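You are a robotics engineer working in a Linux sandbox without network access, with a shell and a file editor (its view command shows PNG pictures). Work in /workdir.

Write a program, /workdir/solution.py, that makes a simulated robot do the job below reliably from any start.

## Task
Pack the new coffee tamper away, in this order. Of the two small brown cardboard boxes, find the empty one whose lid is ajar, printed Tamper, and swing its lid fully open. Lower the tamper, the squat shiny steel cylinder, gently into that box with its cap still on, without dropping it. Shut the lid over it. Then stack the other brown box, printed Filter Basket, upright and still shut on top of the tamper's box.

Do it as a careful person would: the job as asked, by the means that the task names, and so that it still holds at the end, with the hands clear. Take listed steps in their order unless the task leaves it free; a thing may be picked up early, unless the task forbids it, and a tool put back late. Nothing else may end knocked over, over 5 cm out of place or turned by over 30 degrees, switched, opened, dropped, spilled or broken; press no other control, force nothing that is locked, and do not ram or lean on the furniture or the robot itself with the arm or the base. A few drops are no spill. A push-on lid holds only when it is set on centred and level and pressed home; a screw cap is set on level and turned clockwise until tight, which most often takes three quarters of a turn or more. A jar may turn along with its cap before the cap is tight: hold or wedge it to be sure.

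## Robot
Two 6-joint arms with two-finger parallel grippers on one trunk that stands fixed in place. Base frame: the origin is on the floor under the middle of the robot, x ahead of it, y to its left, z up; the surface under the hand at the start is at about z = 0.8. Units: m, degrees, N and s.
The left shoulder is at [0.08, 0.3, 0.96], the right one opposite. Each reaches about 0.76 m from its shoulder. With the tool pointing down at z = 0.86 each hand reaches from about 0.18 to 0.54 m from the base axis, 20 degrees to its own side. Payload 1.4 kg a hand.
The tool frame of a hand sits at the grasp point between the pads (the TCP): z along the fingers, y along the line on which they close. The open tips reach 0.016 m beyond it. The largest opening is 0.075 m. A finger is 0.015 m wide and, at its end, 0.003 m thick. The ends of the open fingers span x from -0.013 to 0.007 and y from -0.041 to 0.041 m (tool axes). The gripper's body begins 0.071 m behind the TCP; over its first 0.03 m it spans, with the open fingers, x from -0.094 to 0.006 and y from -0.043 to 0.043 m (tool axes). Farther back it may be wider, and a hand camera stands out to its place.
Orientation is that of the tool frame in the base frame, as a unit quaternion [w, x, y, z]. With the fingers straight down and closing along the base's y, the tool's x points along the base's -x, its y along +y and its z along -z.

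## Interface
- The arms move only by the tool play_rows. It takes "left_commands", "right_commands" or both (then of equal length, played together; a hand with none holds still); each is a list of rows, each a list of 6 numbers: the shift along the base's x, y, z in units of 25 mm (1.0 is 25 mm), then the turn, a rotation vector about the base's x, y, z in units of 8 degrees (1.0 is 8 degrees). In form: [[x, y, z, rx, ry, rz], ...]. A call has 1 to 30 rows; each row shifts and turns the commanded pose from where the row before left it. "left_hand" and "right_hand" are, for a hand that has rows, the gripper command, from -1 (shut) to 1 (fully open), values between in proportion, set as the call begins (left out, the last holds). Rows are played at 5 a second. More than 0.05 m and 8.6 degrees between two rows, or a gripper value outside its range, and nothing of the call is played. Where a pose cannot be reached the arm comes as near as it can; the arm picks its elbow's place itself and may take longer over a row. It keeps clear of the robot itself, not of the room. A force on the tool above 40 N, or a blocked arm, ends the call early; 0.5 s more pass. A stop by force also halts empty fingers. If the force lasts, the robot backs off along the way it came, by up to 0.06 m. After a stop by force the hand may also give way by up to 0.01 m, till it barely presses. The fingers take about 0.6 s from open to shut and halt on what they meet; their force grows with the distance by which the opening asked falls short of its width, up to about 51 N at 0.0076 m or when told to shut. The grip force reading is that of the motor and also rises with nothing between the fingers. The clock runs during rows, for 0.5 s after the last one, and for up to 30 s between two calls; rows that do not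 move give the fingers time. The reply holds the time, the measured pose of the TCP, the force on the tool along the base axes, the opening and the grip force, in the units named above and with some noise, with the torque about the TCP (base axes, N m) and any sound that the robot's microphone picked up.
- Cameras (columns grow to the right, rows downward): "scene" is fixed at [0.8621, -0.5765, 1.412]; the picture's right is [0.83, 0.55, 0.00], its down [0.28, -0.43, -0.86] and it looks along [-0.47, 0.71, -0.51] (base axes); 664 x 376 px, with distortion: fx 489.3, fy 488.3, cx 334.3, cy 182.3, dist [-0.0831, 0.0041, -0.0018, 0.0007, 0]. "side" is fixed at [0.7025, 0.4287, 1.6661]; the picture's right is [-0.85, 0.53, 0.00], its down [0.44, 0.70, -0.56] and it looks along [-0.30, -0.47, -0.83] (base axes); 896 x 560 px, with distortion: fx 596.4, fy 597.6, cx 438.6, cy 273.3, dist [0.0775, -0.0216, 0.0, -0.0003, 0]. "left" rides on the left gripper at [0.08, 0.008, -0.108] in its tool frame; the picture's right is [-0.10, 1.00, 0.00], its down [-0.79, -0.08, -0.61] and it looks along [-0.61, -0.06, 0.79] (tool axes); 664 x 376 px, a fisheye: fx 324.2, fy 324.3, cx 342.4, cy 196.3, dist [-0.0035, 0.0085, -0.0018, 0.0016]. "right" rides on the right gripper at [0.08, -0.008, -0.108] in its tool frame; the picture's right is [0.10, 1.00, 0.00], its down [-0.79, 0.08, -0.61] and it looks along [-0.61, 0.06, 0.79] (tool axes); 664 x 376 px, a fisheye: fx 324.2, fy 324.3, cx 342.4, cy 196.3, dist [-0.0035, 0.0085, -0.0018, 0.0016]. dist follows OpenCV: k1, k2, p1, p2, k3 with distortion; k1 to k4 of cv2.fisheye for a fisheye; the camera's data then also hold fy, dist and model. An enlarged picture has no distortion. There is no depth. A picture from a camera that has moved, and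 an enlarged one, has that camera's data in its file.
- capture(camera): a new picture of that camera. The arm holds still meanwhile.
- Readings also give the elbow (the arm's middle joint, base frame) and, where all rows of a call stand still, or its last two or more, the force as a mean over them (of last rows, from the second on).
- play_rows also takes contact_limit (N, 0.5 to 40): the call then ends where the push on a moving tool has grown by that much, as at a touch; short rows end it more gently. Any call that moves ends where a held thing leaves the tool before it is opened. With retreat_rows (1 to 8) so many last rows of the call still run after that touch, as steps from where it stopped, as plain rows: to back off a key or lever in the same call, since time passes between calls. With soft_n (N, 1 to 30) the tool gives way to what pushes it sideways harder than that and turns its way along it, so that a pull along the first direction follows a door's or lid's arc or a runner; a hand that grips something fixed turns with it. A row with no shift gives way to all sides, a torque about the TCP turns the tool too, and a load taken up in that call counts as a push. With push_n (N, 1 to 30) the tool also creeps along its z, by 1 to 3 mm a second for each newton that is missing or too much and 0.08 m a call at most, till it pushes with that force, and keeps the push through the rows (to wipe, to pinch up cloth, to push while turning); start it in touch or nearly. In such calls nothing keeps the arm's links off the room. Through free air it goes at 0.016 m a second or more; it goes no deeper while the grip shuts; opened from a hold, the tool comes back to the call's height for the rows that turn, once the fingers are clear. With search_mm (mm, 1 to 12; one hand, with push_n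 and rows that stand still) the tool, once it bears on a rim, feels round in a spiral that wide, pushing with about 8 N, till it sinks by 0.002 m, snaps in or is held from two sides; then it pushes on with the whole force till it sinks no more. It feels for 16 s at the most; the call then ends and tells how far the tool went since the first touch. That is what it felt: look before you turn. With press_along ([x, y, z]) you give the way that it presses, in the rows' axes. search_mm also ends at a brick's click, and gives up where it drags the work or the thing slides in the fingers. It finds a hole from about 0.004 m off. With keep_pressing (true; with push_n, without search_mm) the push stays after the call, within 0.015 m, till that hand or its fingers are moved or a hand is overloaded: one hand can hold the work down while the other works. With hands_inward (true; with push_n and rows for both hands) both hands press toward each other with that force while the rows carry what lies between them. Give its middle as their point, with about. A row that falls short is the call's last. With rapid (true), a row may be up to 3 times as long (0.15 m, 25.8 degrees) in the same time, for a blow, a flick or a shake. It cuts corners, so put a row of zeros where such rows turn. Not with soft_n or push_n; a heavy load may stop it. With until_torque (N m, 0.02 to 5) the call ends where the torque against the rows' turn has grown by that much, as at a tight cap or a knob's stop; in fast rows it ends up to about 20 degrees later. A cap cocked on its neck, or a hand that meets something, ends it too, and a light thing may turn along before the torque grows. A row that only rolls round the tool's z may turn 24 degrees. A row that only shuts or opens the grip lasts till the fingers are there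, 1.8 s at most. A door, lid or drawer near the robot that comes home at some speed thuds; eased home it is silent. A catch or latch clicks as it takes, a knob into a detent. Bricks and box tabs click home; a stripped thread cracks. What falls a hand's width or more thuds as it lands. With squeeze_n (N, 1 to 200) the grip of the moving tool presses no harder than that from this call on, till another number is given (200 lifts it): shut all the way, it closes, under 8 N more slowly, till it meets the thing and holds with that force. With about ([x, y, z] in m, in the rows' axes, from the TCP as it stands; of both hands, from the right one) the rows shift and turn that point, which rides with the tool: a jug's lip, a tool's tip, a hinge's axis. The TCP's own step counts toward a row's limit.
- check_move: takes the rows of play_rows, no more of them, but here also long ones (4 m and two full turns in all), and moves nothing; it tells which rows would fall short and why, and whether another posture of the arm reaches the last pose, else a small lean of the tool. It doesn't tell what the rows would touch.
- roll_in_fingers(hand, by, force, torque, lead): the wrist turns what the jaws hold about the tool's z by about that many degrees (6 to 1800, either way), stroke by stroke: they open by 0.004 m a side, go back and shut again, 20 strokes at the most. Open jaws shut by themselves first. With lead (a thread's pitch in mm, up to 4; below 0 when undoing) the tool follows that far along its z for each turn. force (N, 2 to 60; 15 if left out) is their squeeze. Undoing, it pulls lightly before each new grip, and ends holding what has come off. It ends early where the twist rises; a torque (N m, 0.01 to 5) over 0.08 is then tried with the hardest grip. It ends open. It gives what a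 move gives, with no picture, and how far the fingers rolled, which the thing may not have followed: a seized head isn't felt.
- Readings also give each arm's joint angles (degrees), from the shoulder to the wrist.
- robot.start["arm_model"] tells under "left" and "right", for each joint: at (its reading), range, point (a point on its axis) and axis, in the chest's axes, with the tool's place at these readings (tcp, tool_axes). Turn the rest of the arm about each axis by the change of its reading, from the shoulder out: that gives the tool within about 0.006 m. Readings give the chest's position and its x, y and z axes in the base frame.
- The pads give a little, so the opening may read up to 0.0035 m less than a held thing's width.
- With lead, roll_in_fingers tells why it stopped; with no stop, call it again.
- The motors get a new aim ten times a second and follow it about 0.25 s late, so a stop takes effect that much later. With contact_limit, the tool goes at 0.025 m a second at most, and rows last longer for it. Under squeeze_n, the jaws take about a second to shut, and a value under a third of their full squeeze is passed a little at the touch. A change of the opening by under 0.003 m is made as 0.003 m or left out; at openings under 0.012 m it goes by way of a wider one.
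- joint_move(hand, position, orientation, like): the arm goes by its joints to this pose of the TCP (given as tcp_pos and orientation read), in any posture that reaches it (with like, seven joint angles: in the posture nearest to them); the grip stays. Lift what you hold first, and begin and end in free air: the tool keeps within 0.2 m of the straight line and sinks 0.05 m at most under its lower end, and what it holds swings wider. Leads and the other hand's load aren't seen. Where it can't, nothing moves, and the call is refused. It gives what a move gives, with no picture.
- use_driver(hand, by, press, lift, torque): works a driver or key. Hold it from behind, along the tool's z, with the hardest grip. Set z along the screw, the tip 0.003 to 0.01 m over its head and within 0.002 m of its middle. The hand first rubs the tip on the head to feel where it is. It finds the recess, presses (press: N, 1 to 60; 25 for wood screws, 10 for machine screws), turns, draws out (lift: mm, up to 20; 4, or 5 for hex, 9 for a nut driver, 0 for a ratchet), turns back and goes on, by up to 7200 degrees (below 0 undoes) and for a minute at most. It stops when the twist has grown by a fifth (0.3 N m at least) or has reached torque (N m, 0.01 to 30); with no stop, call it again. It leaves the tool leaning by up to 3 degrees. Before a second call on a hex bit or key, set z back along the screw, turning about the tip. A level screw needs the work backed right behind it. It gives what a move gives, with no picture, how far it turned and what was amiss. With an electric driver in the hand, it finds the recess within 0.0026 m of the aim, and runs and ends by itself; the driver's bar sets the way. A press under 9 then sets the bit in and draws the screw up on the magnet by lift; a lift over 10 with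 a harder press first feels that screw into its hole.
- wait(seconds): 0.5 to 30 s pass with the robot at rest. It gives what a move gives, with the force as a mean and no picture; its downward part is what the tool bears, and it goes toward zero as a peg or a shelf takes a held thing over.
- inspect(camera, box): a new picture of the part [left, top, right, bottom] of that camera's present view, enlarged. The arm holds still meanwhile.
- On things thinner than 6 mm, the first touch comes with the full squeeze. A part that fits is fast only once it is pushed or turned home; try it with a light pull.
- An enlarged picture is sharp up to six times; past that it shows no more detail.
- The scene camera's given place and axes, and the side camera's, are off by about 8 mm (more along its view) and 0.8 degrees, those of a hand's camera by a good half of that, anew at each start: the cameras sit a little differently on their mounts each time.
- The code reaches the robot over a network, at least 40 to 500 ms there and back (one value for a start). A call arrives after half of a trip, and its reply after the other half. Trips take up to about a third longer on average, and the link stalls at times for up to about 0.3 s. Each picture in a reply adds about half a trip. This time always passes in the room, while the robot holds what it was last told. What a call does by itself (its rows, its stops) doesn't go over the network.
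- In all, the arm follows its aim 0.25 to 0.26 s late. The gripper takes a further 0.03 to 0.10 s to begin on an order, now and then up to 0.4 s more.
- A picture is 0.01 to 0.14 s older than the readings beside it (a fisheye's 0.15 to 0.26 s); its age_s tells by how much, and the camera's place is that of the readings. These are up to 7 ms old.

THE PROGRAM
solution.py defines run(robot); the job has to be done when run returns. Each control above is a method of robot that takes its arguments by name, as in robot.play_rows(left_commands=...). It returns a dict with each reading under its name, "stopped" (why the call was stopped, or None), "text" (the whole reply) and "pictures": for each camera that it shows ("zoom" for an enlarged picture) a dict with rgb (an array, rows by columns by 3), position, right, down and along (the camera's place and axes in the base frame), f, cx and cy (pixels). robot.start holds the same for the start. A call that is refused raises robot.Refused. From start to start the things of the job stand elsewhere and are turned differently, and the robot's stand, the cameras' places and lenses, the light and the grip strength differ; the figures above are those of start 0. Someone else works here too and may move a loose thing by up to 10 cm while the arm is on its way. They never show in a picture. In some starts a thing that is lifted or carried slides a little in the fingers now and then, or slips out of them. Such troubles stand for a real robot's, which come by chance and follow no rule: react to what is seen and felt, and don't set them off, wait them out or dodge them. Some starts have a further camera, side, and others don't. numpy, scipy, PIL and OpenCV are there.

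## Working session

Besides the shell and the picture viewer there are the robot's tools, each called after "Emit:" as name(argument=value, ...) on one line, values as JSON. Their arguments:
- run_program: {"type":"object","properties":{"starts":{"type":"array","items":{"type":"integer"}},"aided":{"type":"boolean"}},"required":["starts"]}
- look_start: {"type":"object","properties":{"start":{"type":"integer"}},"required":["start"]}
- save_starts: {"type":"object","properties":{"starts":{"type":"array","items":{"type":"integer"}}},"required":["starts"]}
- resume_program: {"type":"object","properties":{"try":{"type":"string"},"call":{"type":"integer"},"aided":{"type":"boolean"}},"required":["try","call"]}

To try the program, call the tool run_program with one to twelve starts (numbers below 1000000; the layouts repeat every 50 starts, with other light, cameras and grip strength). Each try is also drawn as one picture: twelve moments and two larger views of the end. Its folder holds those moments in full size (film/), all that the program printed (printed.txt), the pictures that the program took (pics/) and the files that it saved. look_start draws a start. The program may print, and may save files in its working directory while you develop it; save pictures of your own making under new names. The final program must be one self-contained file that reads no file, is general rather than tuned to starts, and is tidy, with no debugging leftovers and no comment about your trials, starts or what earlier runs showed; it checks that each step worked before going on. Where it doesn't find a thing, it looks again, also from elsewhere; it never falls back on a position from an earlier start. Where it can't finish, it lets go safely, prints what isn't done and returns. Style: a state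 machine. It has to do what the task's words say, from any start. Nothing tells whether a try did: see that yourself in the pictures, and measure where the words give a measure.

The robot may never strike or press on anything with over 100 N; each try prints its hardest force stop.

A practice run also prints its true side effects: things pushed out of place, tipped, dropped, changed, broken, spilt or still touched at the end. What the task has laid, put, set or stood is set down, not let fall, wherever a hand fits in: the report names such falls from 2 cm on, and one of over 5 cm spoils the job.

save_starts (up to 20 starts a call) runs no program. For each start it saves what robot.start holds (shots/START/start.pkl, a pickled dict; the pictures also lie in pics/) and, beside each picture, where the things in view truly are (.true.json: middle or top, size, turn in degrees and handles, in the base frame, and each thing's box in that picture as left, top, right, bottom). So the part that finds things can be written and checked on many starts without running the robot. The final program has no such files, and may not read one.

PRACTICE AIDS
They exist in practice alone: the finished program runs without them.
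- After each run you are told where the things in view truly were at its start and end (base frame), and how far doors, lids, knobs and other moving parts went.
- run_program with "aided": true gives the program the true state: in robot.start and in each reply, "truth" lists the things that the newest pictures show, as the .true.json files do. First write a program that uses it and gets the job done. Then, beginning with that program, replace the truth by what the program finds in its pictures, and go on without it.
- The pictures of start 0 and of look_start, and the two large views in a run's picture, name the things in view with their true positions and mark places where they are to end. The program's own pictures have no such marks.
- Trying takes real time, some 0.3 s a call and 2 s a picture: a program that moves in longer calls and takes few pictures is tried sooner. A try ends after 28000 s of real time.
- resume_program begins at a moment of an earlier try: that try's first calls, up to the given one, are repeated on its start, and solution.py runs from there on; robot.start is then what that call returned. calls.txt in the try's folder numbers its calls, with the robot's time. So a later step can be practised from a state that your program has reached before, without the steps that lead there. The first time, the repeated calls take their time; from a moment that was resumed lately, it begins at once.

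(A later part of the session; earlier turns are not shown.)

```bash
cd /workdir; cat src/vision.py
```

```text
# ---------------------------------------------------------------- pictures

BINS = 12
STEP, DARKER, RIDGE = range(3)      # kinds of edge: any step, one to darker along the normal, a light line
LID_SHUT, LID_RAISED, LID_AJAR, LID_OPEN = np.radians([5, 30, 45, 144])


class View:
    """A picture with its camera model and a mask of what the robot hides in it."""

    def __init__(self, pic, mount=None, hand=None):
        self.rgb, self.hand = pic["rgb"], hand
        self.h, self.w = self.rgb.shape[:2]
        self.R = Rot.from_matrix(np.array([pic["right"], pic["down"], pic["along"]]).T).as_matrix()
        self.p = np.array(pic["position"], float)
        if mount is not None:
            self.p = self.p + self.R @ mount[:3]
            self.R = self.R @ rotvec(mount[3:])
        self.f = np.array([pic["f"], pic.get("fy", pic["f"])])
        self.c = np.array([pic["cx"], pic["cy"]])
        self.fisheye = pic.get("model") == "fisheye"
        self.k = np.r_[pic.get("dist", []), np.zeros(5)][:5]
        self.blocked = np.zeros((self.h, self.w), np.uint8)

    def pixels(self, P):
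        C = (P - self.p) @ self.R
        k = self.k
        if self.fisheye:
            r = np.hypot(C[..., 0], C[..., 1]) + 1e-12
            t = np.arctan2(r, C[..., 2])
            t2 = t * t
            s = t * (1 + t2 * (k[0] + t2 * (k[1] + t2 * (k[2] + t2 * k[3])))) / r
            xy = C[..., :2] * s[..., None]
        else:
            z = np.maximum(C[..., 2], 1e-3)
            x, y = C[..., 0] / z, C[..., 1] / z
            r2 = np.minimum(x * x + y * y, 1.5)
            s = 1 + r2 * (k[0] + r2 * (k[1] + r2 * k[4]))
            xy = np.stack([x * s + 2 * k[2] * x * y + k[3] * (r2 + 2 * x * x),
                           y * s + k[2] * (r2 + 2 * y * y) + 2 * k[3] * x * y], -1)
        return xy * self.f + self.c

    def scale(self, point):
        """Pixels per metre at this point."""
        d = point - self.p
        return self.f[0] / (np.linalg.norm(d) if self.fisheye else max(d @ self.R[:, 2], 0.02))

    def normals(self, P, T):
        uv = self.pixels(P)
        t = self.pixels(P + 1e-4 * T) - uv
        t /= np.linalg.norm(t, axis=-1, keepdims=True) + 1e-12
        return uv, np.stack([-t[..., 1], t[..., 0]], -1)

    def block(self, points, margin=3):
        """Marks the hull of these points as hidden."""
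        if ((points - self.p) @ self.R[:, 2]).min() > 0.01:
            hull = cv2.convexHull(np.clip(self.pixels(points), -4000, 4000).round().astype(np.int32))
            cv2.fillConvexPoly(self.blocked, hull, 1)
            cv2.polylines(self.blocked, [hull], True, 1, 2 * margin + 1)

    def without(self, screens, margin=3):
        """A copy in which the hull of each set of points is hidden too."""
        view = copy.copy(self)
        view.blocked = self.blocked.copy()
        for points in screens:
            view.block(points, margin)
        return view

    def shows(self, uv):
        u, v = uv[..., 0], uv[..., 1]
        inside = (u > 3) & (u < self.w - 4) & (v > 3) & (v < self.h - 4)
        free = self.blocked[np.clip(v, 0, self.h - 1).astype(int), np.clip(u, 0, self.w - 1).astype(int)] == 0
        return inside & free

    def sample(self, image, P):
        """The image's values at these points, and which of the points are in sight."""
        uv = self.pixels(P)
        u, v = (np.clip(uv[..., i], 0, size - 1).round().astype(int) for i, size in enumerate((self.w, self.h)))
        return image[v, u], self.shows(uv)

    @cached_property
    def features(self):
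        return features(self.rgb, 0.9)

    @cached_property
    def hues(self):
        """Green and blue against red, measured from the table top's own hue."""
        im = cv2.GaussianBlur(self.rgb.astype(np.float32), (0, 0), 1.3) + 3
        hue = im[..., 1:] / im[..., :1]
        found, shown = self.sample(hue, GRID[WORK_AREA])
        found = found[shown] if shown.sum() > 50 else hue.reshape(-1, 2)
        wood = np.median(found[found[:, 0] <= np.median(found[:, 0])], 0)
        return ((hue / wood - 1) * (0.5, 0.22)).transpose(2, 0, 1)

    @cached_property
    def bare(self):
        green, blue = self.hues
        return (abs(green - 0.43 * blue) < 0.05) & (blue < 0.19)

    @cached_property
    def cardboard(self):
        green, blue = self.hues
        return (green - 0.43 * blue > 0.045) & (green - 0.7 * blue > 0.03) & (blue < 0.38)


def features(rgb, blur):
    """Lightness and two hues, as logarithms so that shade hardly changes their steps."""
    im = cv2.GaussianBlur(rgb.astype(np.float32), (0, 0), blur)
    r, g, b = im[..., 0], im[..., 1], im[..., 2]
    return np.dstack([np.log(0.4 * r + 0.5 * g + 0.1 * b + 14),
                      2.2 * np.log((g + 10) / (r + 18)),
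                      0.8 * np.log((b + 25) / (g + 25))])


def lookup(image, uv):
    uv = uv.astype(np.float32)
    flat = uv.reshape(-1, uv.shape[-2], 2)
    out = cv2.remap(image, flat[..., 0], flat[..., 1], cv2.INTER_LINEAR, borderMode=cv2.BORDER_REPLICATE)
    return out.reshape(uv.shape[:-1] + image.shape[2:])


def find_edges(feat, uv, n, reach, kind):
    """Offset along each normal to the likeliest edge of its kind, and that edge's strength."""
    s = np.arange(-reach - 2.5, reach + 2.51, 0.5)
    t = np.stack([-n[:, 1], n[:, 0]], 1)
    line = uv[:, None] + s[None, :, None] * n[:, None]
    profile = sum(lookup(feat, line + k * t[:, None]) for k in (-3, -1.5, 0, 1.5, 3)) / 5
    step = (profile[:, 6:-2] - profile[:, 2:-6]) / 2
    light = profile[..., 0]
    ridge = np.maximum(light[:, 4:-4] - (light[:, :-8] + light[:, 8:]) / 2, 0) * 0.7
    g = np.linalg.norm(step, axis=2)
    g = np.where((kind == RIDGE)[:, None], ridge, g)
    g = np.where((kind == DARKER)[:, None] & (step[..., 0] > 0), 0, g)
    s = s[5:-5]
    a, b, c = g[:, :-2], g[:, 1:-1], g[:, 2:]
    merit = np.where((b >= a) & (b > c), np.sqrt(b) * np.exp(-0.7 * (s / reach) ** 2), 0)
    i, j = np.arange(len(uv)), merit.argmax(1)
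    a, b, c, found = a[i, j], b[i, j], c[i, j], merit[i, j] > 0
    offset = s[j] + 0.25 * (a - c) / np.minimum(a - 2 * b + c, -1e-9)
    return np.where(found, offset, 0), np.where(found, b, 0)


class EdgeMaps:
    """How near an edge of each direction is, around a point of a view and at several widths."""

    def __init__(self, view, point, radius, pixel=0.001):
        scale = view.scale(point)
        self.zoom = min(1.0, 1 / (pixel * scale))
        self.per_metre = scale * self.zoom
        centre = view.pixels(point)
        size = np.array([view.w, view.h])
        self.corner = np.clip(centre - radius * scale, 0, size - 16).astype(int)
        end = np.clip(centre + radius * scale, self.corner + 16, size).astype(int)
        crop = np.s_[self.corner[1]:end[1], self.corner[0]:end[0]]
        rgb = cv2.resize(view.rgb[crop], None, fx=self.zoom, fy=self.zoom, interpolation=cv2.INTER_AREA)
        free = cv2.resize(1 - view.blocked[crop], rgb.shape[1::-1], interpolation=cv2.INTER_NEAREST)
        feat = features(rgb, 0.7)
        gx, gy = cv2.Sobel(feat, -1, 1, 0) / 8, cv2.Sobel(feat, -1, 0, 1) / 8
        x, y = np.meshgrid(np.arange(-5, 6), np.arange(-5, 6))
        self.sharp = []
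        for angle in np.arange(BINS) * np.pi / BINS:
            c, s = np.cos(angle), np.sin(angle)
            along = np.exp(-(x * c + y * s) ** 2 / 0.7 - (y * c - x * s) ** 2 / 14).astype(np.float32)
            across = np.linalg.norm(cv2.filter2D(gx * np.float32(c) + gy * np.float32(s), -1, along / along.sum()), axis=2)
            other = np.linalg.norm(gy * np.float32(c) - gx * np.float32(s), axis=2)
            e = np.maximum(across - 0.6 * cv2.GaussianBlur(other, (0, 0), 1.5) - 0.004, 0)
            self.sharp.append(e / (e + 0.03) * free)
        self.free, self.levels = free, {}

    def level(self, width):
        if width not in self.levels:
            maps = [cv2.GaussianBlur(cv2.dilate(m, disc(width)), (0, 0), 0.5 + 0.6 * width) for m in self.sharp]
            maps = [m - 0.6 * cv2.blur(m, (8 * width + 13,) * 2) for m in maps]
            neutral = 0.12
            self.levels[width] = np.pad(np.where(self.free > 0, maps, neutral), ((0, 0), (1, 1), (1, 1)),
                                        constant_values=neutral).astype(np.float32)
        return self.levels[width]

    def score(self, uv, n, width):
        maps = self.level(width)
        bins = np.round(np.arctan2(n[..., 1], n[..., 0]) / np.pi * BINS).astype(int) % BINS
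        at = (uv - self.corner + 0.5) * self.zoom + 1
        u = np.clip(at[..., 0], 0, maps.shape[2] - 1).astype(int)
        v = np.clip(at[..., 1], 0, maps.shape[1] - 1).astype(int)
        return maps[bins, v, u].mean(-1)


# ---------------------------------------------------------------- models of the things

def segment(a, b, step=0.004, trim=0.003):
    length = np.linalg.norm(b - a)
    trim = min(trim, length / 4)
    s = np.linspace(trim, length - trim, max(2, round(length / step)))
    return a + s[:, None] * (b - a) / length, np.tile((b - a) / length, (len(s), 1))


def behind_panels(P, eye, panels):
    """Which of the points a rectangle (corner, side, side) hides from the eye."""
    hidden = np.zeros(len(P), bool)
    ray = unit(eye - P)
    for o, u, v, n in panels:
        gap, slope = (o - P) @ n, ray @ n
        along = gap / np.where(abs(slope) < 1e-6, 1e-6, slope)
        Q = P + along[:, None] * ray - o
        a, b = Q @ u / (u @ u), Q @ v / (v @ v)
        hidden |= (along > 0) & (abs(gap) > 0.0016) & (abs(a - 0.5) < 0.51) & (abs(b - 0.5) < 0.51)
    return hidden


def from_block(*beyond):
    """Signed distance from a block, given how far the points lie beyond its faces along each axis."""
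    beyond = np.array(beyond)
    return np.linalg.norm(np.maximum(beyond, 0), axis=0) + np.minimum(beyond.max(0), 0)


def peaks(score, least, count):
    """Places on the table where a score over GRID is highest, best first."""
    score = np.where(WORK_AREA, score, -1).astype(np.float32)
    top = (score >= cv2.dilate(score, disc(9))) & (score > least)
    places = []
    for place in GRID[top][np.argsort(-score[top])]:
        if all(np.linalg.norm(place - other) > 0.045 for other in places):
            places.append(place)
    return places[:count]


class Box:
    """A carton with a hinged lid. Origin under its middle; x away from the hinge, y along it."""

    WALL, FLAP = 0.001, 0.014
    trust = 0.55        # the least merit of a fit that is believed where the thing was expected

    def __init__(self, depth, width, height, shut=False):
        self.a, self.b, self.height, self.shut = depth / 2, width / 2, height, shut
        self.hinge = np.array([-self.a + 0.0005, 0, height + 0.001])
        self.lid_length = depth - 0.002
        self.yaws = np.radians(np.arange(0, 90 if shut else 360, 22.5))

    def seat(self, inside):
        """Where a thing stands in this box or on it."""
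        return (0.002 if inside else self.height + 0.002) * UP

    def lid_edges(self, lid):
        """The middles of the lid's fold and of its flap's free edge."""
        fold = self.hinge + self.lid_length * np.array([np.cos(lid), 0, np.sin(lid)])
        return fold, fold + self.FLAP * np.array([np.sin(lid), 0, -np.cos(lid)])

    def panels(self, lid):
        """The four walls, the lid and its flap, each as corner, side, side and outward normal."""
        a, b = self.a, self.b
        foot = np.array([[a, -b, 0], [a, b, 0], [-a, b, 0], [-a, -b, 0]])
        normals = np.array([[1.0, 0, 0], [0, 1, 0], [-1, 0, 0], [0, -1, 0]])
        top = (self.height + self.WALL * self.shut) * UP
        fold, edge = self.lid_edges(lid)
        side, slim = np.array([0, b, 0]), np.array([0, b - 0.002, 0])
        return [(foot[i], foot[(i + 1) % 4] - foot[i], top, normals[i]) for i in range(4)] + [
            (self.hinge - side, 2 * side, fold - self.hinge, unit(fold - edge)),
            (fold - slim, 2 * slim, edge - fold, unit(fold - self.hinge))]

    def outline(self, eye, lid):
        """Points on the edges, their directions and kinds, and which of them the eye sees."""
        panels, lines = self.panels(lid), []
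        facing = [unit(eye - corner) @ normal > 0.03 for corner, _, _, normal in panels[:4]]
        for i, (p, along, top, normal) in enumerate(panels[:4]):
            inset = -self.WALL * normal * (facing[i] and i != 2 and not self.shut)
            lines.append((p + top + inset, p + along + top + inset))
            if facing[i]:
                lines.append((p, p + along))
            if facing[i] or facing[i - 1]:
                lines.append((p, p + top))
        if not self.shut:
            (p, across, out, _), (q, slim, flap, _) = panels[4:]
            lines += [(p, p + out), (p + across, p + across + out), (p + out, p + across + out),
                      (q + flap + 0.05 * slim, q + flap + 0.95 * slim),
                      (q, q + 0.8 * flap), (q + slim, q + slim + 0.8 * flap)]
        P, T = map(np.vstack, zip(*[segment(p, q) for p, q in lines]))
        return P, T, np.full(len(P), STEP), ~behind_panels(P, eye, panels[:4] if self.shut else panels)

    def likeness(self, view, pose):
        """The share of its outside that has the colour of cardboard, less that of its surroundings."""
        eye, panels = pose.local(view.p), self.panels(pose.lid)
        steps = block_points([0.1, 0.1, 0], [0.9, 0.9, 0], 5)[::5]
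        P = np.vstack([corner + steps @ np.array([u, v, normal]) for i, (corner, u, v, normal) in enumerate(panels[:5])
                       if unit(eye - corner) @ normal > 0.1 or i == 4])
        inside, shown = view.sample(view.cardboard, pose.at(P[~behind_panels(P, eye, panels)]))
        angles = np.linspace(0, 2 * np.pi, 32, endpoint=False)
        ring = np.stack([np.cos(angles), np.sin(angles), 0 * angles], 1) * 0.06 + 0.035 * UP
        around, free = view.sample(view.cardboard, pose.at(ring[~behind_panels(ring, eye, panels)]))
        return inside[shown].sum() / max(shown.sum(), 8) - 0.3 * around[free].sum() / max(free.sum(), 4)

    def distance(self, P, lid):
        x, y, z = P.T
        body = from_block(abs(x) - self.a, abs(y) - self.b, z - self.height - self.WALL)
        if self.shut:
            return body
        walls = np.maximum(body, -from_block(abs(x) - self.a + self.WALL, abs(y) - self.b + self.WALL, self.WALL - z))
        out = (P - self.hinge) @ [np.cos(lid), 0, np.sin(lid)]
        under = (P - self.hinge) @ [np.sin(lid), 0, -np.cos(lid)]
        return np.minimum.reduce([
            walls, from_block(abs(out - self.lid_length / 2) - self.lid_length / 2, abs(y) - self.b, abs(under)),
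            from_block(abs(out - self.lid_length), abs(y) - self.b, abs(under - self.FLAP / 2) - self.FLAP / 2)])

    def hull(self, lid=0.0):
        edges = [edge + [0, y, 0] for edge in self.lid_edges(lid) for y in (-self.b, self.b)]
        return np.vstack([block_points([-self.a, -self.b, 0], [self.a, self.b, self.height])] + edges)

    def screens(self, lid):
        """Convex parts that hide what lies behind them."""
        if self.shut:
            return [self.hull()]
        return [np.array([corner, corner + u, corner + u + v, corner + v]) for corner, u, v, _ in self.panels(lid)]

    @staticmethod
    def candidates(view):
        """Places where a box-sized patch of cardboard shows."""
        card, shown = (m.astype(np.float32) for m in view.sample(view.cardboard, GRID + 0.05 * UP))
        inner = disc(6).astype(np.float32)
        ring = (disc(17) - np.pad(disc(13), 4)).astype(np.float32)
        share = [cv2.filter2D(card * shown, -1, k) / np.maximum(cv2.filter2D(shown, -1, k), 0.6 * k.sum())
                 for k in (inner, ring)]
        return peaks(cv2.GaussianBlur(share[0] - share[1], (0, 0), 2), 0.3, 5)


class Tamper:
    """The tamper standing on its cap, narrow end up. Origin under its middle."""

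    height, radius, neck, shoulder = 0.065, 0.029, 0.0245, 0.050
    yaws = [0.0]
    trust = 0.48
    RINGS = ((0.0245, 0.065, STEP), (0.0248, 0.051, DARKER), (0.0288, 0.024, RIDGE), (0.0283, 0.0005, STEP))

    def outline(self, eye, lid):
        heading, distance = np.arctan2(eye[1], eye[0]), max(np.hypot(eye[0], eye[1]), 0.03)
        parts = []
        for radius, z, kind in self.RINGS:
            whole = z == self.height and eye[2] > z + 0.01
            span = np.pi * 47 / 48 if whole else 0.92 * np.arccos(radius / distance)
            t = heading + np.linspace(-span, span, 48 if whole else 20)
            P = np.stack([radius * np.cos(t), radius * np.sin(t), np.full(len(t), z)], 1)
            kind = STEP if kind == DARKER and eye[2] < z + 0.25 * distance else kind
            parts.append((P, np.stack([np.sin(t), -np.cos(t), 0 * t], 1), np.full(len(t), kind)))
        for radius, low, high in ((self.radius, 0.002, 0.045), (self.neck, 0.054, self.height)):
            for side in (-1, 1):
                t = heading + side * np.arccos(radius / distance)
                at = radius * np.array([np.cos(t), np.sin(t), 0])
                P, T = segment(at + low * UP, at + high * UP, trim=0.001)
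                parts.append((P, T, np.full(len(P), STEP)))
        P, T, kind = (np.concatenate(x) for x in zip(*parts))
        return P, T, kind, np.ones(len(P), bool)

    def likeness(self, view, pose):
        """Its sides mirror the table; its top and shoulder do not."""
        eye = pose.local(view.p)
        t = np.arctan2(eye[1], eye[0]) + np.linspace(-0.9, 0.9, 25)
        P = np.stack([0.0268 * np.cos(t), 0.0268 * np.sin(t), np.full(len(t), 0.0485)], 1)
        if unit(eye - self.height * UP)[2] > 0.25:
            P = np.vstack([P, block_points([-0.014, -0.014, self.height], [0.014, 0.014, self.height], 5)[::5]])
        bare, shown = view.sample(view.bare, pose.at(P))
        return (shown & ~bare).sum() / max(shown.sum(), 8)

    def distance(self, P, lid):
        r, z = np.hypot(P[:, 0], P[:, 1]), P[:, 2]
        return np.minimum(from_block(r - self.radius, z - self.shoulder), from_block(r - self.neck, z - self.height))

    def hull(self, lid=0.0):
        t = np.linspace(0, 2 * np.pi, 16, endpoint=False)
        rings = ((self.radius, 0), (self.radius, self.shoulder), (self.neck, self.height))
        return np.vstack([np.stack([r * np.cos(t), r * np.sin(t), np.full(16, z)], 1) for r, z in rings])

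    def screens(self, lid):
        return [self.hull()]

    def candidates(self, view):
        """Places where its outline lies on edges and its top differs from the table."""
        maps = EdgeMaps(view, GRID[80, 120], 2.0, 0.0015)
        bare, shown = view.sample(view.bare, GRID + self.height * UP)
        top = cv2.filter2D((shown & ~bare).astype(np.float32), -1, disc(4) / disc(4).sum())
        likely, score = (top > 0.6) & WORK_AREA, np.zeros(top.shape)
        for i in range(0, len(GRID), 10):
            for j in range(0, GRID.shape[1], 10):
                tile = np.s_[i:i + 10, j:j + 10]
                if likely[tile].any():
                    places = GRID[tile][likely[tile]]
                    uv, n, _, J = linearise(view, self, Pose(places.mean(0)))
                    moved = uv + np.tensordot(places - places.mean(0), J[:3], 1)
                    score[tile][likely[tile]] = maps.score(moved, n, 1)
        return peaks(score, 0.1, 6)


# ---------------------------------------------------------------- fitting models to pictures

class Pose:
    """Where a thing stands, how far its lid is open, and how well a picture bears that out."""

    def __init__(self, p, R=np.eye(3), lid=0.0):
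        self.p, self.R, self.lid = np.array(p, float), R, lid
        self.support = self.lid_support = self.seen = self.merit = self.surprise = 0.0
        self.hand = None        # where the tool was, if a hand's camera saw it

    @property
    def yaw(self):
        return np.arctan2(self.R[1, 0], self.R[0, 0])

    @property
    def rank(self):
        """An open box has all the edges of a shut one and more, so a raised lid counts by how well it shows."""
        return self.merit + 0.5 * (self.lid_support - 0.5) * (self.lid > LID_RAISED)

    def at(self, local):
        return self.p + np.asarray(local) @ self.R.T

    def local(self, point):
        return (point - self.p) @ self.R

    def tool(self, local):
        """A tool pose given in this thing's frame, in the base frame.
        A lean that stems from the hand's being askew turns the tool, but not its way there."""
        return (self if self.hand is None else self.upright()).at(local[0]), self.R @ local[1]

    def upright(self):
        """Without the lean that an error in the camera's direction lends it."""
        turn = rotvec(np.cross(self.R[:, 2], UP) / np.sinc(math.acos(min(self.R[2, 2], 1.0)) / np.pi))
        pivot = self.at([0, 0, 0.06]) if self.hand is None else self.hand
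        return Pose(pivot + turn @ (self.p - pivot), turn @ self.R, self.lid)

    def standing(self):
        """Upright and at the table's height, however high the camera has placed it."""
        pose = self.upright()
        pose.p[2] = np.clip(pose.p[2], TABLE_Z, TABLE_Z + 0.004)
        return pose

    def moved(self, x):
        """Shifted by x[:3], turned about its top by x[3:6], the lid by x[6]."""
        pivot, turn = self.at([0, 0, 0.06]), rotvec(x[3:6])
        return Pose(pivot + turn @ (self.p - pivot) + x[:3], turn @ self.R, self.lid + x[6])


def linearise(view, model, pose):
    """The model's visible edge points in the picture, and how they move with the pose."""
    eye = pose.local(view.p)
    P, T, kind, visible = model.outline(eye, pose.lid)
    swung = model.outline(eye, pose.lid + 1e-4)[0]
    P, T, kind, swung = P[visible], T[visible], kind[visible], swung[visible]
    world = pose.at(P)
    uv, n = view.normals(world, T @ pose.R.T)
    arm = world - pose.at([0, 0, 0.06])
    shifted = [world + 1e-4 * e for e in np.eye(3)] + [world + 1e-4 * np.cross(e, arm) for e in np.eye(3)]
    J = (view.pixels(np.array(shifted + [pose.at(swung)])) - uv) / 1e-4
    return uv, n, kind, J


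def search(view, model, prior, sigma, maps):
    """The pose near the prior whose outline lies best on the picture's edges, by narrowing samples."""
    rng = np.random.default_rng(0)
    mean, cov = np.zeros(7), np.diag(sigma ** 2)
    first = int(np.clip(0.35 * sigma[:3].max() * maps.per_metre, 1, 5))
    for width in np.linspace(first, 0.6, 8).round().astype(int):
        uv, n, _, J = linearise(view, model, prior.moved(mean))
        x = rng.multivariate_normal(mean, cov, 2500 if width == first else 900)
        moved = uv + ((x - mean) @ J.reshape(7, -1)).reshape(len(x), -1, 2)
        merit = maps.score(moved, n, width) - 0.003 * ((x / sigma) ** 2).sum(1)
        best = x[np.argsort(-merit)[:25]]
        mean = best[:8].mean(0)
        cov = 0.7 * (best - mean).T @ (best - mean) / len(best) + 0.15 * cov + np.diag((0.03 * sigma) ** 2)
    return mean


def refine(view, model, prior, sigma, x):
    """Least squares on the nearest edges, beginning at the prior moved by x."""
    per_mm = view.scale(prior.at([0, 0, 0.05])) / 1000
    for reach_mm in (2.5, 1.8, 1.2, 1.2):
        reach = max(reach_mm * per_mm, 1.0 + reach_mm / 2)
        uv, n, kind, J = linearise(view, model, prior.moved(x))
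        shown = view.shows(uv)
        if shown.sum() < 12:
            return prior.moved(x)
        offset, strength = find_edges(view.features, uv[shown], n[shown], reach, kind[shown])
        A = (J[:, shown] * n[shown]).sum(2).T
        noise = max(0.5 * per_mm, 0.8)
        trust = strength ** 2 / (strength ** 2 + 0.03 ** 2) / noise ** 2
        dx = np.zeros(7)
        for _ in range(5):
            w = trust / (1 + ((offset - A @ dx) / (0.35 * reach)) ** 2)
            H = A.T @ (w[:, None] * A) + np.diag(sigma ** -2.0)
            dx = np.linalg.solve(H, A.T @ (w * offset) - x / sigma ** 2)
        x = x + dx
    pose = prior.moved(x)
    match = np.exp(-0.5 * ((offset - A @ dx) / (1.1 * noise)) ** 2) * trust * noise ** 2
    on_lid = abs(J[6, shown]).sum(1) > 0.01
    pose.support = float(match.mean())
    pose.lid_support = float((match[on_lid].sum() + 2) / (on_lid.sum() + 4))
    pose.seen = float(shown.mean())
    pose.merit = pose.support * min(1.0, pose.seen / 0.3) * min(1.0, pose.lid_support / 0.42)
    pose.hand = view.hand
    pose.surprise = float(((x / sigma) ** 2).sum())
    return pose


def fit(view, model, prior, sigma, maps=None, tries=12):
    """The best fit near the prior; while that is doubtful, narrower searches begin at poses round it."""
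    maps = maps or EdgeMaps(view, prior.at([0, 0, 0.05]), 0.1 + 3 * sigma[:3].max())
    fits = [refine(view, model, prior, sigma, x) for x in (search(view, model, prior, sigma, maps), np.zeros(7))]
    for x in np.random.default_rng(0).normal(size=(tries, 7)) * 0.8 * sigma:
        if max(pose.support for pose in fits) > model.trust + 0.14:
            break
        fits.append(refine(view, model, prior, sigma, x + search(view, model, prior.moved(x), sigma / 2, maps)))
    return max(fits, key=lambda pose: pose.merit - 0.01 * pose.surprise)


def recognise(view, model, place, yaws, lids):
    """The best fit near a place, at any of the yaws; further lids are tried only while it is doubtful."""
    sigma = slack(0.012, 0.008, 3 if view.fisheye else 1, 8, 6)
    maps, fits = EdgeMaps(view, place + 0.05 * UP, 0.14), []
    for lid in lids:
        for yaw in yaws:
            fits.append(fit(view, model, Pose(place, about_z(yaw), lid), sigma, maps, 3 // len(yaws)))
            fits[-1].merit *= model.likeness(view, fits[-1]) * min(fits[-1].seen / 0.6, 1)
        best = max(fits, key=lambda pose: pose.rank)
        if best.rank > 0.72 or max(pose.support for pose in fits) < 0.45:
            break
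    return best


def slack(shift, height, tilt, yaw, lid):
    """How far a pose may be off: metres, metres, degrees, degrees, degrees."""
    return np.r_[shift, shift, height, np.radians([tilt, tilt, yaw, lid])] + 1e-5
```

```bash
cd /workdir; cat src/plan.py; cat src/dev.py
```

```text
# ---------------------------------------------------------------- what stands on the table

CRUISE = 0.125      # how high above the table a hand travels: clear also of what the cameras can't make out


class Thing:
    """A thing of the job: its model, how it is held and carried, and where it was last seen."""

    def __init__(self, name, model, width=0.0, force=0.0, weight=0.0, holds=(), leeway=0.004, cruise=CRUISE):
        self.name, self.model, self.leeway, self.cruise, self.pose = name, model, leeway, cruise, None
        self.width, self.force, self.weight, self.holds = width, force, weight, holds


class Table:
    """The things of the job, and how high everything else on the table may be."""

    SPACE = GRID + np.arange(0, 0.111, 0.01)[:, None, None, None] * UP

    def __init__(self, things):
        self.things = things
        self.forget()

    def forget(self):
        self.empty, self.taken = np.zeros((2,) + self.SPACE.shape[:3], bool)
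        self.clutter = np.zeros(GRID.shape[:2])

    def carve(self, view, within=2.0):
        """Space is empty where a camera sees bare table through it; what stays taken may be filled."""
        bare = cv2.morphologyEx(view.bare.astype(np.uint8), cv2.MORPH_CLOSE, disc(1))
        bare, shown = view.sample(cv2.erode(bare, disc(2)) > 0, self.SPACE)
        shown &= np.linalg.norm(GRID - view.p, axis=-1) < within
        self.empty |= shown & bare
        known = [thing for thing in self.things if thing.pose]
        for thing in known:
            view = view.without([thing.pose.at(thing.model.hull(thing.pose.lid))], round(0.02 * view.scale(thing.pose.p)))
        self.taken |= shown & ~bare & view.sample(view.bare, self.SPACE)[1]
        self.clutter = 0.01 * np.cumprod(self.taken & ~self.empty, 0).sum(0)
        for thing in known:
            self.clutter[np.linalg.norm((GRID - thing.pose.p)[..., :2], axis=-1) < 0.055] = 0
        front_edge = np.argmax(self.empty[0].sum(1) > 2 * (self.clutter > 0).sum(1) + 10)
        self.clutter[:front_edge + 4] = 0

    def sight(self, view, thing, prior, sigma):
        """Fits a thing in a view, leaving out what other things hide of it."""
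        def depth(points):
            return np.linalg.norm(points.mean(0) - view.p)
        screens = [other.pose.at(points) for other in self.things if other.pose and other is not thing
                   for points in other.model.screens(other.pose.lid)]
        middle = prior.at([[0, 0, thing.model.height / 2]])
        return fit(view.without([s for s in screens if depth(s) < depth(middle) - 0.005]), thing.model, prior, sigma)

    def gaps(self, points, room, skip=()):
        """The least spare room of the points (..., n, 3) to the table top and the things on it."""
        flat = points.reshape(-1, 3)
        distances = [thing.model.distance(thing.pose.local(flat), thing.pose.lid) for thing in self.things
                     if thing.pose and thing not in skip]
        return (np.min(distances + [flat[:, 2] - TABLE_Z], 0).reshape(points.shape[:-1]) - room).min(-1)

    @staticmethod
    def crowding(heights, points, room):
        """How deep the points (..., n, 3) reach under these heights over GRID."""
        cell = ((points - GRID[0, 0])[..., :2] / CELL).round().astype(int)
        i, j = (np.clip(cell[..., k], 0, heights.shape[k] - 1) for k in (0, 1))
        return np.maximum(heights[i, j] - (points[..., 2] - room - TABLE_Z), 0).max(-1)

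    def free_places(self):
        """Places of bare table with room around them, and the radius of that room."""
        free = self.empty[0].astype(np.uint8)
        for thing in self.things:
            if thing.pose:
                cells = (thing.pose.at(thing.model.hull(thing.pose.lid)) - GRID[0, 0])[:, [1, 0]] / CELL
                cv2.fillConvexPoly(free, cv2.convexHull(cells.round().astype(np.int32)), 0)
        room = cv2.distanceTransform(np.pad(free, 1), cv2.DIST_L2, 5)[1:-1, 1:-1] * CELL
        coarse = np.s_[::8, ::8]
        wanted = (room[coarse] > 0.055) & WORK_AREA[coarse]
        return GRID[coarse][wanted], room[coarse][wanted]

    def cost(self, arm, poses, opening, near):
        """How awkward these tool poses are; infinite if one is out of reach or collides.
        near pairs the things that the hand may come close to with their poses, or with None if it may touch them."""
        solved = [arm.kin.inverse(*pose) for pose in poses]
        reach = min(room for _, room in solved)
        if reach < 0.02:
            return np.inf
        shapes = [arm.shape(pose, opening) for pose in poses]
        points, room = np.array([points for points, _ in shapes]), shapes[0][1]
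        for thing, pose in near:
            if pose and (thing.model.distance(pose.local(points.reshape(-1, 3)), pose.lid) < np.tile(room, len(poses))).any():
                return np.inf
        gap = self.gaps(points, room, [thing for thing, _ in near]).min()
        if gap < 0:
            return np.inf
        swing, roll = abs(solved[0][0] - arm.kin.rest)[4:]
        return ((0.1 / reach) ** 2 + (max(0.025 - gap, 0) / 0.012) ** 2 + 0.3 * swing ** 2 + 0.1 * roll ** 2
                + self.crowding(self.clutter, points, room).max() / 0.02)

    def route(self, arm, goal, load=None):
        """Poses to the goal that pass over what stands between; load is (thing, points in the tool's frame)."""
        speed = 0.1 if load else 0.15
        path = arm.swing(goal, speed)
        lifts, needed = np.arange(0, 0.2, 0.01), []
        widened = cv2.dilate(self.clutter, disc(7))
        cruise = load[0].cruise if load else CRUISE
        for p, R in path:
            away = min(np.linalg.norm((p - end[0])[:2]) for end in (path[0], goal))
            heights = (widened if away > 0.04 else self.clutter) + 0.025
            points, room = arm.shape((p, R), MAX_OPENING)
            if load:
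                points, room = np.vstack([points, p + load[1] @ R.T]), np.r_[room, np.zeros(len(load[1]))]
            points = points + lifts[:, None, None] * UP
            clear = (self.gaps(points, room, load[:1] if load else ()) > 0.026) & (self.crowding(heights, points, room) == 0)
            clear &= points[..., 2].min(-1) > TABLE_Z + min(cruise, 2.5 * (away - 0.02))
            needed.append(lifts[np.argmax(clear) if clear[-1] else -1])
        along = np.arange(len(path)) * 0.2 * speed
        lifts = (np.array(needed) - 0.7 * np.maximum(abs(along - along[:, None]) - 0.03, 0)).max(1)
        path = [raised(pose, lift) for pose, lift in zip(path, lifts)]
        return straight(arm.pose, path[0], 0.6 * speed) + path[1:] + straight(path[-1], goal, 0.6 * speed)


# ---------------------------------------------------------------- planning a move of a thing

FAR, NEAR = 0.088, 0.035       # how far the hand stands back for its first and its second look
RELEASE = 0.0025               # how far the fingers open inside the box
TILTS = np.radians(np.r_[-18:40:6, 40:62:3, 63:73:2])


def grasp(heading, tilt, hold):
    """The tool's pose in a thing's frame; hold is the fingertips' (height, shift along the heading)."""
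    R = pointing(heading, tilt)
    ahead = hold[1] + 0.009 * math.sin(tilt)
    tip = np.array([ahead * math.cos(heading), ahead * math.sin(heading), hold[0] + 0.0066 * abs(math.sin(tilt))])
    return tip - R @ TIP, R


class Move:
    """A way to hold a thing (arm, tilt, hold) and the heading of the grasp; then how far the thing is to be turned
    against its seat, which is a free place on the table, or None for the tamper's box."""

    def __init__(self, cost, way, heading, turn, place):
        self.cost, self.way, self.heading, self.turn, self.place = cost, way, heading, turn, place
        self.arm, self.opening = way[0], MAX_OPENING

    def entry(self, lid):
        return grasp(self.heading, *self.way[1:])

    def hover(self, model, lid):
        """Just above the thing: from here a finger that misses lands on its top and doesn't push it away."""
        return raised(self.entry(lid), model.height + 0.007 - self.way[2][0])


class MovePlanner:
    """Finds how to bring a thing into or onto the box, if need be by way of a free place nearer by."""

    def __init__(self, table, arms, thing, box):
        self.table, self.arms, self.thing, self.box = table, arms, thing, box
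        self.into = isinstance(thing.model, Tamper)
        self.ways = [(arm, tilt, hold) for arm in arms for tilt in TILTS for hold in thing.holds]

    def best_heading(self, way, pose, headings, lift, opening, near=()):
        """The least cost and its heading; headings maps each to a cost of its own."""
        arm, tilt, hold = way
        results = []
        for heading, extra in headings.items():
            tool = pose.tool(grasp(heading, tilt, hold))
            poses = [tool, raised(tool, lift), drawn_back(tool, FAR)]
            results.append((extra + self.table.cost(arm, poses, opening, [(self.thing, pose), *near]), heading))
        return min(results, default=(np.inf, 0.0))

    def on_table(self, way, pose):
        if self.into:
            headings = way[0].heading_to(pose.p) - pose.yaw + np.radians([0, -12, 12, -24, 24])
        else:
            headings = np.radians([0, 90, 180, 270])
        return self.best_heading(way, pose, dict.fromkeys(headings, way[2][2]), 0.035, MAX_OPENING)

    def at_box(self, way):
        _, tilt, hold = way
        box, model = self.box.pose.standing(), self.box.model
        pose = Pose(box.at(model.seat(self.into)), box.R)
        if not self.into:
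            headings = dict.fromkeys(np.radians([0, 90, 180, 270]), 0.0)
            return self.best_heading(way, pose, headings, 0.03, MAX_OPENING, [(self.box, box)])
        if hold[0] < Tamper.shoulder or tilt > np.radians(45):
            return np.inf, 0.0
        room = {heading: self.finger_room(grasp(heading, tilt, hold)) for heading in np.radians(range(0, 360, 45))}
        headings = {heading: (max(0.002 - spare, 0) / 0.0012) ** 2 + ((tilt - 0.25) / 0.35) ** 2
                    for heading, spare in room.items() if spare > 0}
        return self.best_heading(way, pose, headings, 0.08, self.thing.width, [(self.box, box)])

    def finger_room(self, tool):
        """The room between the box's walls and the fingers as they let go of the tamper in it."""
        model, heights = self.box.model, np.arange(0.016, -0.012, -0.001)
        fingers = np.vstack([finger_points(self.thing.width + RELEASE, side, heights) for side in (1, -1)])
        x, y, z = (model.seat(True) + tool[0] + fingers @ tool[1].T).T
        return np.minimum(model.a - abs(x), model.b - abs(y))[z < model.height].min() - model.WALL

    def plan(self, begun=None, direct=True):
        """The best move, or None; begun is a move whose grasp is already made."""
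        start = self.thing.pose.standing()
        picks = {begun.way: (0.0, begun.heading)} if begun else {way: self.on_table(way, start) for way in self.ways}
        ends = {way: self.at_box(way) for way in self.ways}
        moves = [self.move(way, picks[way], ends[way], None) for way in picks if direct]
        first, second = (sorted(costs, key=lambda way: costs[way][0])[:4] for costs in (picks, ends))
        if np.isfinite(picks[first[0]][0] + ends[second[0]][0]):
            moves += self.by_way_of_table(first, second, picks, ends)
        return min((move for move in moves if move), key=lambda move: move.cost, default=None)

    @staticmethod
    def move(way, pick, end, place, extra=0.0):
        cost = pick[0] + end[0] + extra + 0.3 * way[0].resting
        if np.isfinite(cost):
            return Move(cost, way, pick[1], end[1] - pick[1], place)

    def by_way_of_table(self, first, second, picks, ends):
        """Moves to a free place from which the thing can be taken anew and brought to the box."""
        spots, rooms = self.table.free_places()
        detour = np.linalg.norm(spots - self.thing.pose.p, axis=1) + np.linalg.norm(spots - self.box.pose.p, axis=1)
        extra = 1.0 + detour + np.maximum(0.1 - rooms, 0) / 0.04
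        stretch = np.maximum(first[0][0].distance_to(spots), second[0][0].distance_to(spots))
        for i in np.argsort(extra + 20 * np.maximum(stretch - 0.48, 0))[:8]:
            for yaw in np.radians([0] if self.into else [0, 30, 60]):
                place = Pose(spots[i], about_z(yaw))
                onward = min(self.on_table(way, place)[0] + ends[way][0] for way in second)
                for way in first:
                    yield self.move(way, picks[way], self.on_table(way, place), place, extra[i] + onward - way[2][2])


# ---------------------------------------------------------------- planning a push that turns a far box

SKEW_LEFT = np.radians(14)      # turning a box further than this pushes it off more than it gains


def skew(arm, pose):
    """How far a box's nearest face is turned away from facing the arm."""
    return wrap(pose.yaw - arm.heading_to(pose.p), np.pi / 2)


class Nudge:
    """Tool poses, in a box's frame, of a push near its nearest corner that turns a face toward the arm."""

    opening = 0.0

    def __init__(self, arm, thing, tilt):
        heading, off = arm.heading_to(thing.pose.p) - thing.pose.yaw, skew(arm, thing.pose)
        side = np.sign(off)
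        self.arm, self.turn = arm, side * SKEW_LEFT - off
        touch = about_z(heading + off) @ [-thing.model.a - 0.004, side * (thing.model.b - 0.009), 0.026]
        way = about_z(heading + off + self.turn / 2 + 0.45 * side)[:, 0]
        R = pointing(heading, tilt)
        self.start, self.end = ((touch + by * way - R @ TIP, R) for by in (-0.008, 0.09 * abs(self.turn)))

    def entry(self, lid):
        return self.start

    def hover(self, model, lid):
        return drawn_back(self.start, NEAR)


def plan_nudge(table, arms, thing):
    """The easiest push for the nearer arm, or None."""
    arm, box = min(arms, key=lambda arm: arm.distance_to(thing.pose.p)), thing.pose.standing()

    def cost(nudge):
        poses = [drawn_back(nudge.start, FAR), nudge.start]
        return max(table.cost(arm, [box.tool(pose) for pose in poses], 0.0, [(thing, box)]),
                   table.cost(arm, [box.tool(nudge.end)], 0.0, [(thing, None)]))

    if abs(skew(arm, box)) < SKEW_LEFT + 0.1:
        return None
    nudge = min((Nudge(arm, thing, tilt) for tilt in np.radians(range(44, 64, 2))), key=cost)
    return nudge if np.isfinite(cost(nudge)) else None


# ---------------------------------------------------------------- planning a stroke that swings the lid

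class Stroke:
    """Tool poses, in the box's frame, at which a finger just touches the lid to open it or to shut it."""

    # The lid's angle (degrees) and how far below its edge the finger is (mm). Under a low lid the finger rises
    # faster than the edge, so that friction helps; later it keeps pace with it, so that the box stays down.
    OPENING = [38, 66, 90, 115, 156], [24, 11, 8, 8, 12]
    SHUTTING = [6, 40, 90, 150], [1, 8, 12, 20]

    def __init__(self, box, arm, R, opening, opens):
        self.box, self.arm, self.R, self.opening, self.opens = box, arm, R, opening, opens
        self.push = np.array([-1.0 if opens else 1.0, 0, 0])
        self.end = np.radians(156 if opens else 6)
        sides = [1, -1] if opening == 0 else [-np.sign(R[:, 1] @ self.push)]
        self.middle = (R @ (TIP + [0, np.mean(sides) * opening / 2, 0]))[1]
        parts = [np.vstack([finger_points(opening, side, FINGER_SECTIONS[rows, 0]) for side in sides]) @ R.T
                 for rows in (np.s_[:3], np.s_[2:4])]
        self.heights = min(part[:, 2].min() for part in parts) + np.arange(0, 0.06, 0.0005)
        self.front = np.max([self.profile(part) for part in parts], 0)
        self.corner = self.heights[(self.front - 1.5 * self.heights).argmax()]
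        fronts = np.interp(self.corner + np.array([0.002, 0.012, 0.022]), self.heights, self.front)
        self.overhang = math.atan2(np.diff(fronts).max(), 0.01)

    def profile(self, points):
        """How far the hull of these points reaches toward the lid at each of the heights."""
        outline = np.stack([points @ self.push, points[:, 2]], 1)
        outline = outline[ConvexHull(outline).vertices]
        outline = np.roll(outline, -outline[:, 1].argmin(), 0)
        front, heights = outline[:outline[:, 1].argmax() + 1].T
        return np.interp(self.heights, heights, front, left=-1.0, right=-1.0)

    def at(self, lid, back=0.0):
        fold, edge = self.box.lid_edges(lid)
        depth = np.interp(np.degrees(lid), *(self.OPENING if self.opens else self.SHUTTING)) / 1000
        if self.opens:
            z = max(edge[2] - depth - self.corner, self.box.height + 0.006 - self.heights[0])
        else:
            z = fold[2] - depth - np.interp(np.degrees(lid), [30, 80], [self.heights[0], self.corner])
        section = np.vstack([np.linspace(self.box.hinge, fold, 128), np.linspace(fold, edge, 20)])
        front = np.interp(section[:, 2] - z, self.heights, self.front, left=-1.0)
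        return self.push * (min((section @ self.push - front).min(), 0.2) - back) + [0, -self.middle, z], self.R

    def angles(self, lid):
        begin = lid - 0.1 * self.opens
        return np.linspace(begin, self.end, 2 + int(abs(self.end - begin) / 0.06))

    def entry(self, lid):
        pose = self.at(max(self.angles(lid)[0], 0.1), 0.006 * min(lid, 1.0))
        return pose if self.opens else raised(pose, 0.006 * max(math.cos(lid), 0))

    def exit(self):
        return self.at(self.end, 0.008) if self.opens else raised(self.at(self.end), 0.007)

    def hover(self, model, lid):
        return drawn_back(self.entry(lid), NEAR)


def plan_stroke(table, arms, thing, opens):
    """The stroke that pushes the lid most squarely and leaves the arm the most room."""
    box, options = thing.pose.standing(), []
    for arm in arms:
        for lean, tilt, cant, turn in itertools.product(np.radians([0, -35, 35, -50, 50]), np.radians(range(-10, 71, 8)),
                                                        (0, 0.25, 0.5) if opens else (0, -0.25), (0, 1, 2, 3)):
            heading = arm.heading_to(box.p) - box.yaw + lean
            R = about_z(heading) @ rotvec([0, -tilt, 0]) @ about_z(turn * np.pi / 2 - heading) @ pointing(0, 0)
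            R = rotvec([0, cant, 0]) @ R
            if arm.kin.inverse(box.at([0, 0, 0.1]), box.R @ R)[1] < -0.3:
                continue
            for opening in (0.0, MAX_OPENING)[:1 + turn % 2]:
                stroke = Stroke(thing.model, arm, R, opening, opens)
                cost = (max(stroke.overhang + 0.17, 0) / (0.15 if opens else 0.3)) ** 2
                cost += (max(-0.4 - stroke.overhang, 0) / 0.25) ** 2 + (tilt / 1.1) ** 2
                cost += abs(cant) + 0.3 * abs(lean) + 0.3 * (turn % 2 == 0) + 0.3 * arm.resting
                options.append((cost, len(options), stroke))
    best, least = None, np.inf
    for cost, _, stroke in sorted(options):
        if cost > least:
            break
        moments = [(lid, [stroke.at(lid)]) for lid in np.linspace(box.lid, stroke.end, 7)]
        moments += [(lid, [drawn_back(pose, by) for by in (0, 0.02, FAR)])
                    for lid, pose in ((box.lid, stroke.entry(box.lid)), (stroke.end, stroke.exit()))]
        worst = 0.0
        for lid, poses in moments:
            near = [(thing, Pose(box.p, box.R, lid))]
            worst = max(worst, table.cost(stroke.arm, [box.tool(pose) for pose in poses], stroke.opening, near))
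            if cost + worst >= least:
                break
        else:
            best, least = stroke, cost + worst
    return best


# ===== DEV
import pickle, io, contextlib, traceback, time
TN = {'tamper': 'coffee tamper'}
class Rec:
    def __init__(s, robot):
        s.r = robot; s.start = robot.start; s.Refused = robot.Refused; s.log = []; s.truth = {}; s.n = 0; s.npic = 0
        s.see(robot.start); s.state = {k: v for k, v in robot.start.items() if k != 'pictures'}
    def see(s, r):
        s.fresh = {t['name'] for t in r.get('truth', [])}
        for t in r.get('truth', []): s.truth[t['name']] = t
    def __getattr__(s, name):
        def f(**k):
            r = getattr(s.r, name)(**k); s.see(r); s.n += 1
            s.state.update({a: b for a, b in r.items() if a != 'pictures'})
            s.log.append((name, k, {a: b for a, b in s.state.items() if a != 'arm_model'}, {c: {a: b for a, b in p.items() if a != 'rgb'} for c, p in r['pictures'].items()}))
            if name == 'play_rows':
                h = 'left' if 'left_commands' in k else 'right'
                extra = [l[:170] for l in r['text'].split('\n') if not l.startswith(('left_', 'right_', 'chest', 't:', 'truth', 'stops so')) and 'joints allow' not in l and l.strip()]
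                a = JOB.arms[h == 'right']; lag = (a.target[0] - np.array(r[h + '_tcp_pos'])) * 1000
                print('    #%d t%.0f %s n%d' % (s.n, r['t'], h[0], len(k[h + '_commands'])), r[h + '_tcp_pos'], 'lag', lag.round(1), 'F', r[h + '_ft_force'], 'op', r[h + '_opening'], r[h + '_finger_force'], s.brief(), *(['!!', extra] if extra else []))
            return r
        return f
    def brief(s):
        T = s.truth
        if not T: return ''
        f = lambda n: '%s/%s' % ([round(x * 1000) for x in T[n]['centre']], T[n]['tilt']) if n in s.fresh else '-'
        return '| B%s L%s %s' % (f('tamper box'), T.get('tamper box lid', {}).get('now'), f('basket box' if JOB.packed else 'coffee tamper'))
    def pose(s, name):
        t = s.truth.get(TN.get(name, name))
        if not t or t['name'] not in s.fresh: return None
        if name == 'tamper': return Pose(np.array(t['centre']) - [0, 0, .040])
        return Pose(np.array(t['centre']) - [0, 0, t['size'][2] / 2], about_z(np.radians(t['yaw'] + 90)), np.radians(s.truth.get(name + ' lid', {}).get('now', 0)))
def overlay(v, m, p, size=300, rad=0.085, text=''):
    c = v.pixels(p.at([0, 0, 0.055])); r = rad * v.scale(p.at([0, 0, 0.055])); S = size / 2 / r
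    M = np.array([[S, 0, size / 2 - S * c[0]], [0, S, size / 2 - S * c[1]]])
    im = (255 * (v.rgb[:, :, ::-1] / 255.) ** 0.75).astype(np.uint8); im[v.blocked > 0] = im[v.blocked > 0] * 0.75 + np.array([50, 0, 0])
    im = cv2.warpAffine(im, M, (size, size), flags=cv2.INTER_LINEAR)
    P, T, k, vis = m.outline(p.local(v.p), p.lid)
    for u in v.pixels(p.at(P[vis])): cv2.circle(im, tuple((np.clip(u @ M[:, :2].T + M[:, 2], -999, 999) * 4).round().astype(int)), 4, (0, 255, 0), -1, cv2.LINE_AA, 2)
    cv2.putText(im, text + ' m%.2f s%.2f v%.2f' % (p.merit, p.support, p.seen), (3, 14), 0, 0.45, (255, 255, 255), 1)
    return im
SHOTS = []; FITS = []; DEPTH = [0]
def desc(p):
    return '%s yaw %.1f tilt %s lid %.1f m%.2f s%.2f l%.2f v%.2f' % ((p.p * 1000).round(1), np.degrees(p.yaw), np.degrees(p.R[:2, 2]).round(1), np.degrees(p.lid), p.merit, p.support, p.lid_support, p.seen)
def traced(fn):
    def g(view, model, *a):
        DEPTH[0] += 1; pose = fn(view, model, *a); DEPTH[0] -= 1
        if not DEPTH[0]:
            name = next(t.name for t in JOB.table.things if t.model is model); tp = REC.pose(name)
            err = ' ERR %s y%.1f l%.1f' % (((pose.upright().p - tp.p) * 1000).round(1), np.degrees(wrap(pose.yaw - tp.yaw, np.pi / 2)) * (name != 'tamper'), np.degrees(pose.lid - tp.lid)) if tp else ''
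            print('  f%d #%d %s %s' % (len(SHOTS), REC.n, fn.__name__[:3], name), desc(pose) + err)
            SHOTS.append(overlay(view, model, pose, text='f%d' % len(SHOTS)))
            FITS.append(dict(n=REC.n, name=name, fn=fn.__name__, p=pose.p, R=pose.R, lid=pose.lid, merit=pose.merit, cam=(view.p, view.R), blocked=np.packbits(view.blocked), shape=view.blocked.shape, truth=dict(REC.truth)))
        return pose
    return g
fit = traced(fit); recognise = traced(recognise)
def stated(name):
    fn = getattr(Job, name)
    def g(self):
        print('==', name.upper(), '#%d' % REC.n); return fn(self)
    setattr(Job, name, g)
for _s in State:
    if _s is not State.DONE: stated(_s.name.lower())
_mp = MovePlanner.plan
def _plan(self, *a):
    m = _mp(self, *a)
    print('  plan', m and (m.arm.side, round(np.degrees(m.way[1])), m.way[2], round(np.degrees(m.heading)), 'cost %.1f' % m.cost, m.place and m.place.p.round(3).tolist(), 'turn', round(np.degrees(m.turn)))); return m
MovePlanner.plan = _plan
_ps = plan_stroke
def plan_stroke(*a):
    k = _ps(*a)
    print('  plan', k and (k.arm.side, 'tilt %.0f' % np.degrees(np.arccos(-k.R[2, 2])), 'over %.0f' % np.degrees(k.overhang), k.opening)); return k
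_pn = plan_nudge
def plan_nudge(*a):
    k = _pn(*a)
    print('  plan nudge', k and (k.arm.side, 'tilt %.0f' % np.degrees(np.arccos(-k.start[1][2, 2])), 'turn %.0f' % np.degrees(k.turn))); return k
def run(robot):
    global REC, JOB
    REC = Rec(robot); t0 = time.process_time()
    with open('out.txt', 'w') as f, contextlib.redirect_stdout(f):
        try:
            JOB = Job(REC); JOB.run()
        except Exception: traceback.print_exc(file=f)
        print('cpu %.0f' % (time.process_time() - t0), 'mounts', [(a.mount * 1000).round(1).tolist() for a in JOB.arms])
    pickle.dump((REC.log, {k: v for k, v in robot.start.items() if k != 'pictures'}), open('log.pkl', 'wb'))
    pickle.dump(FITS, open('fits.pkl', 'wb'))
    for i, im in enumerate(SHOTS): cv2.imwrite('fit_%03d.jpg' % i, im)
```

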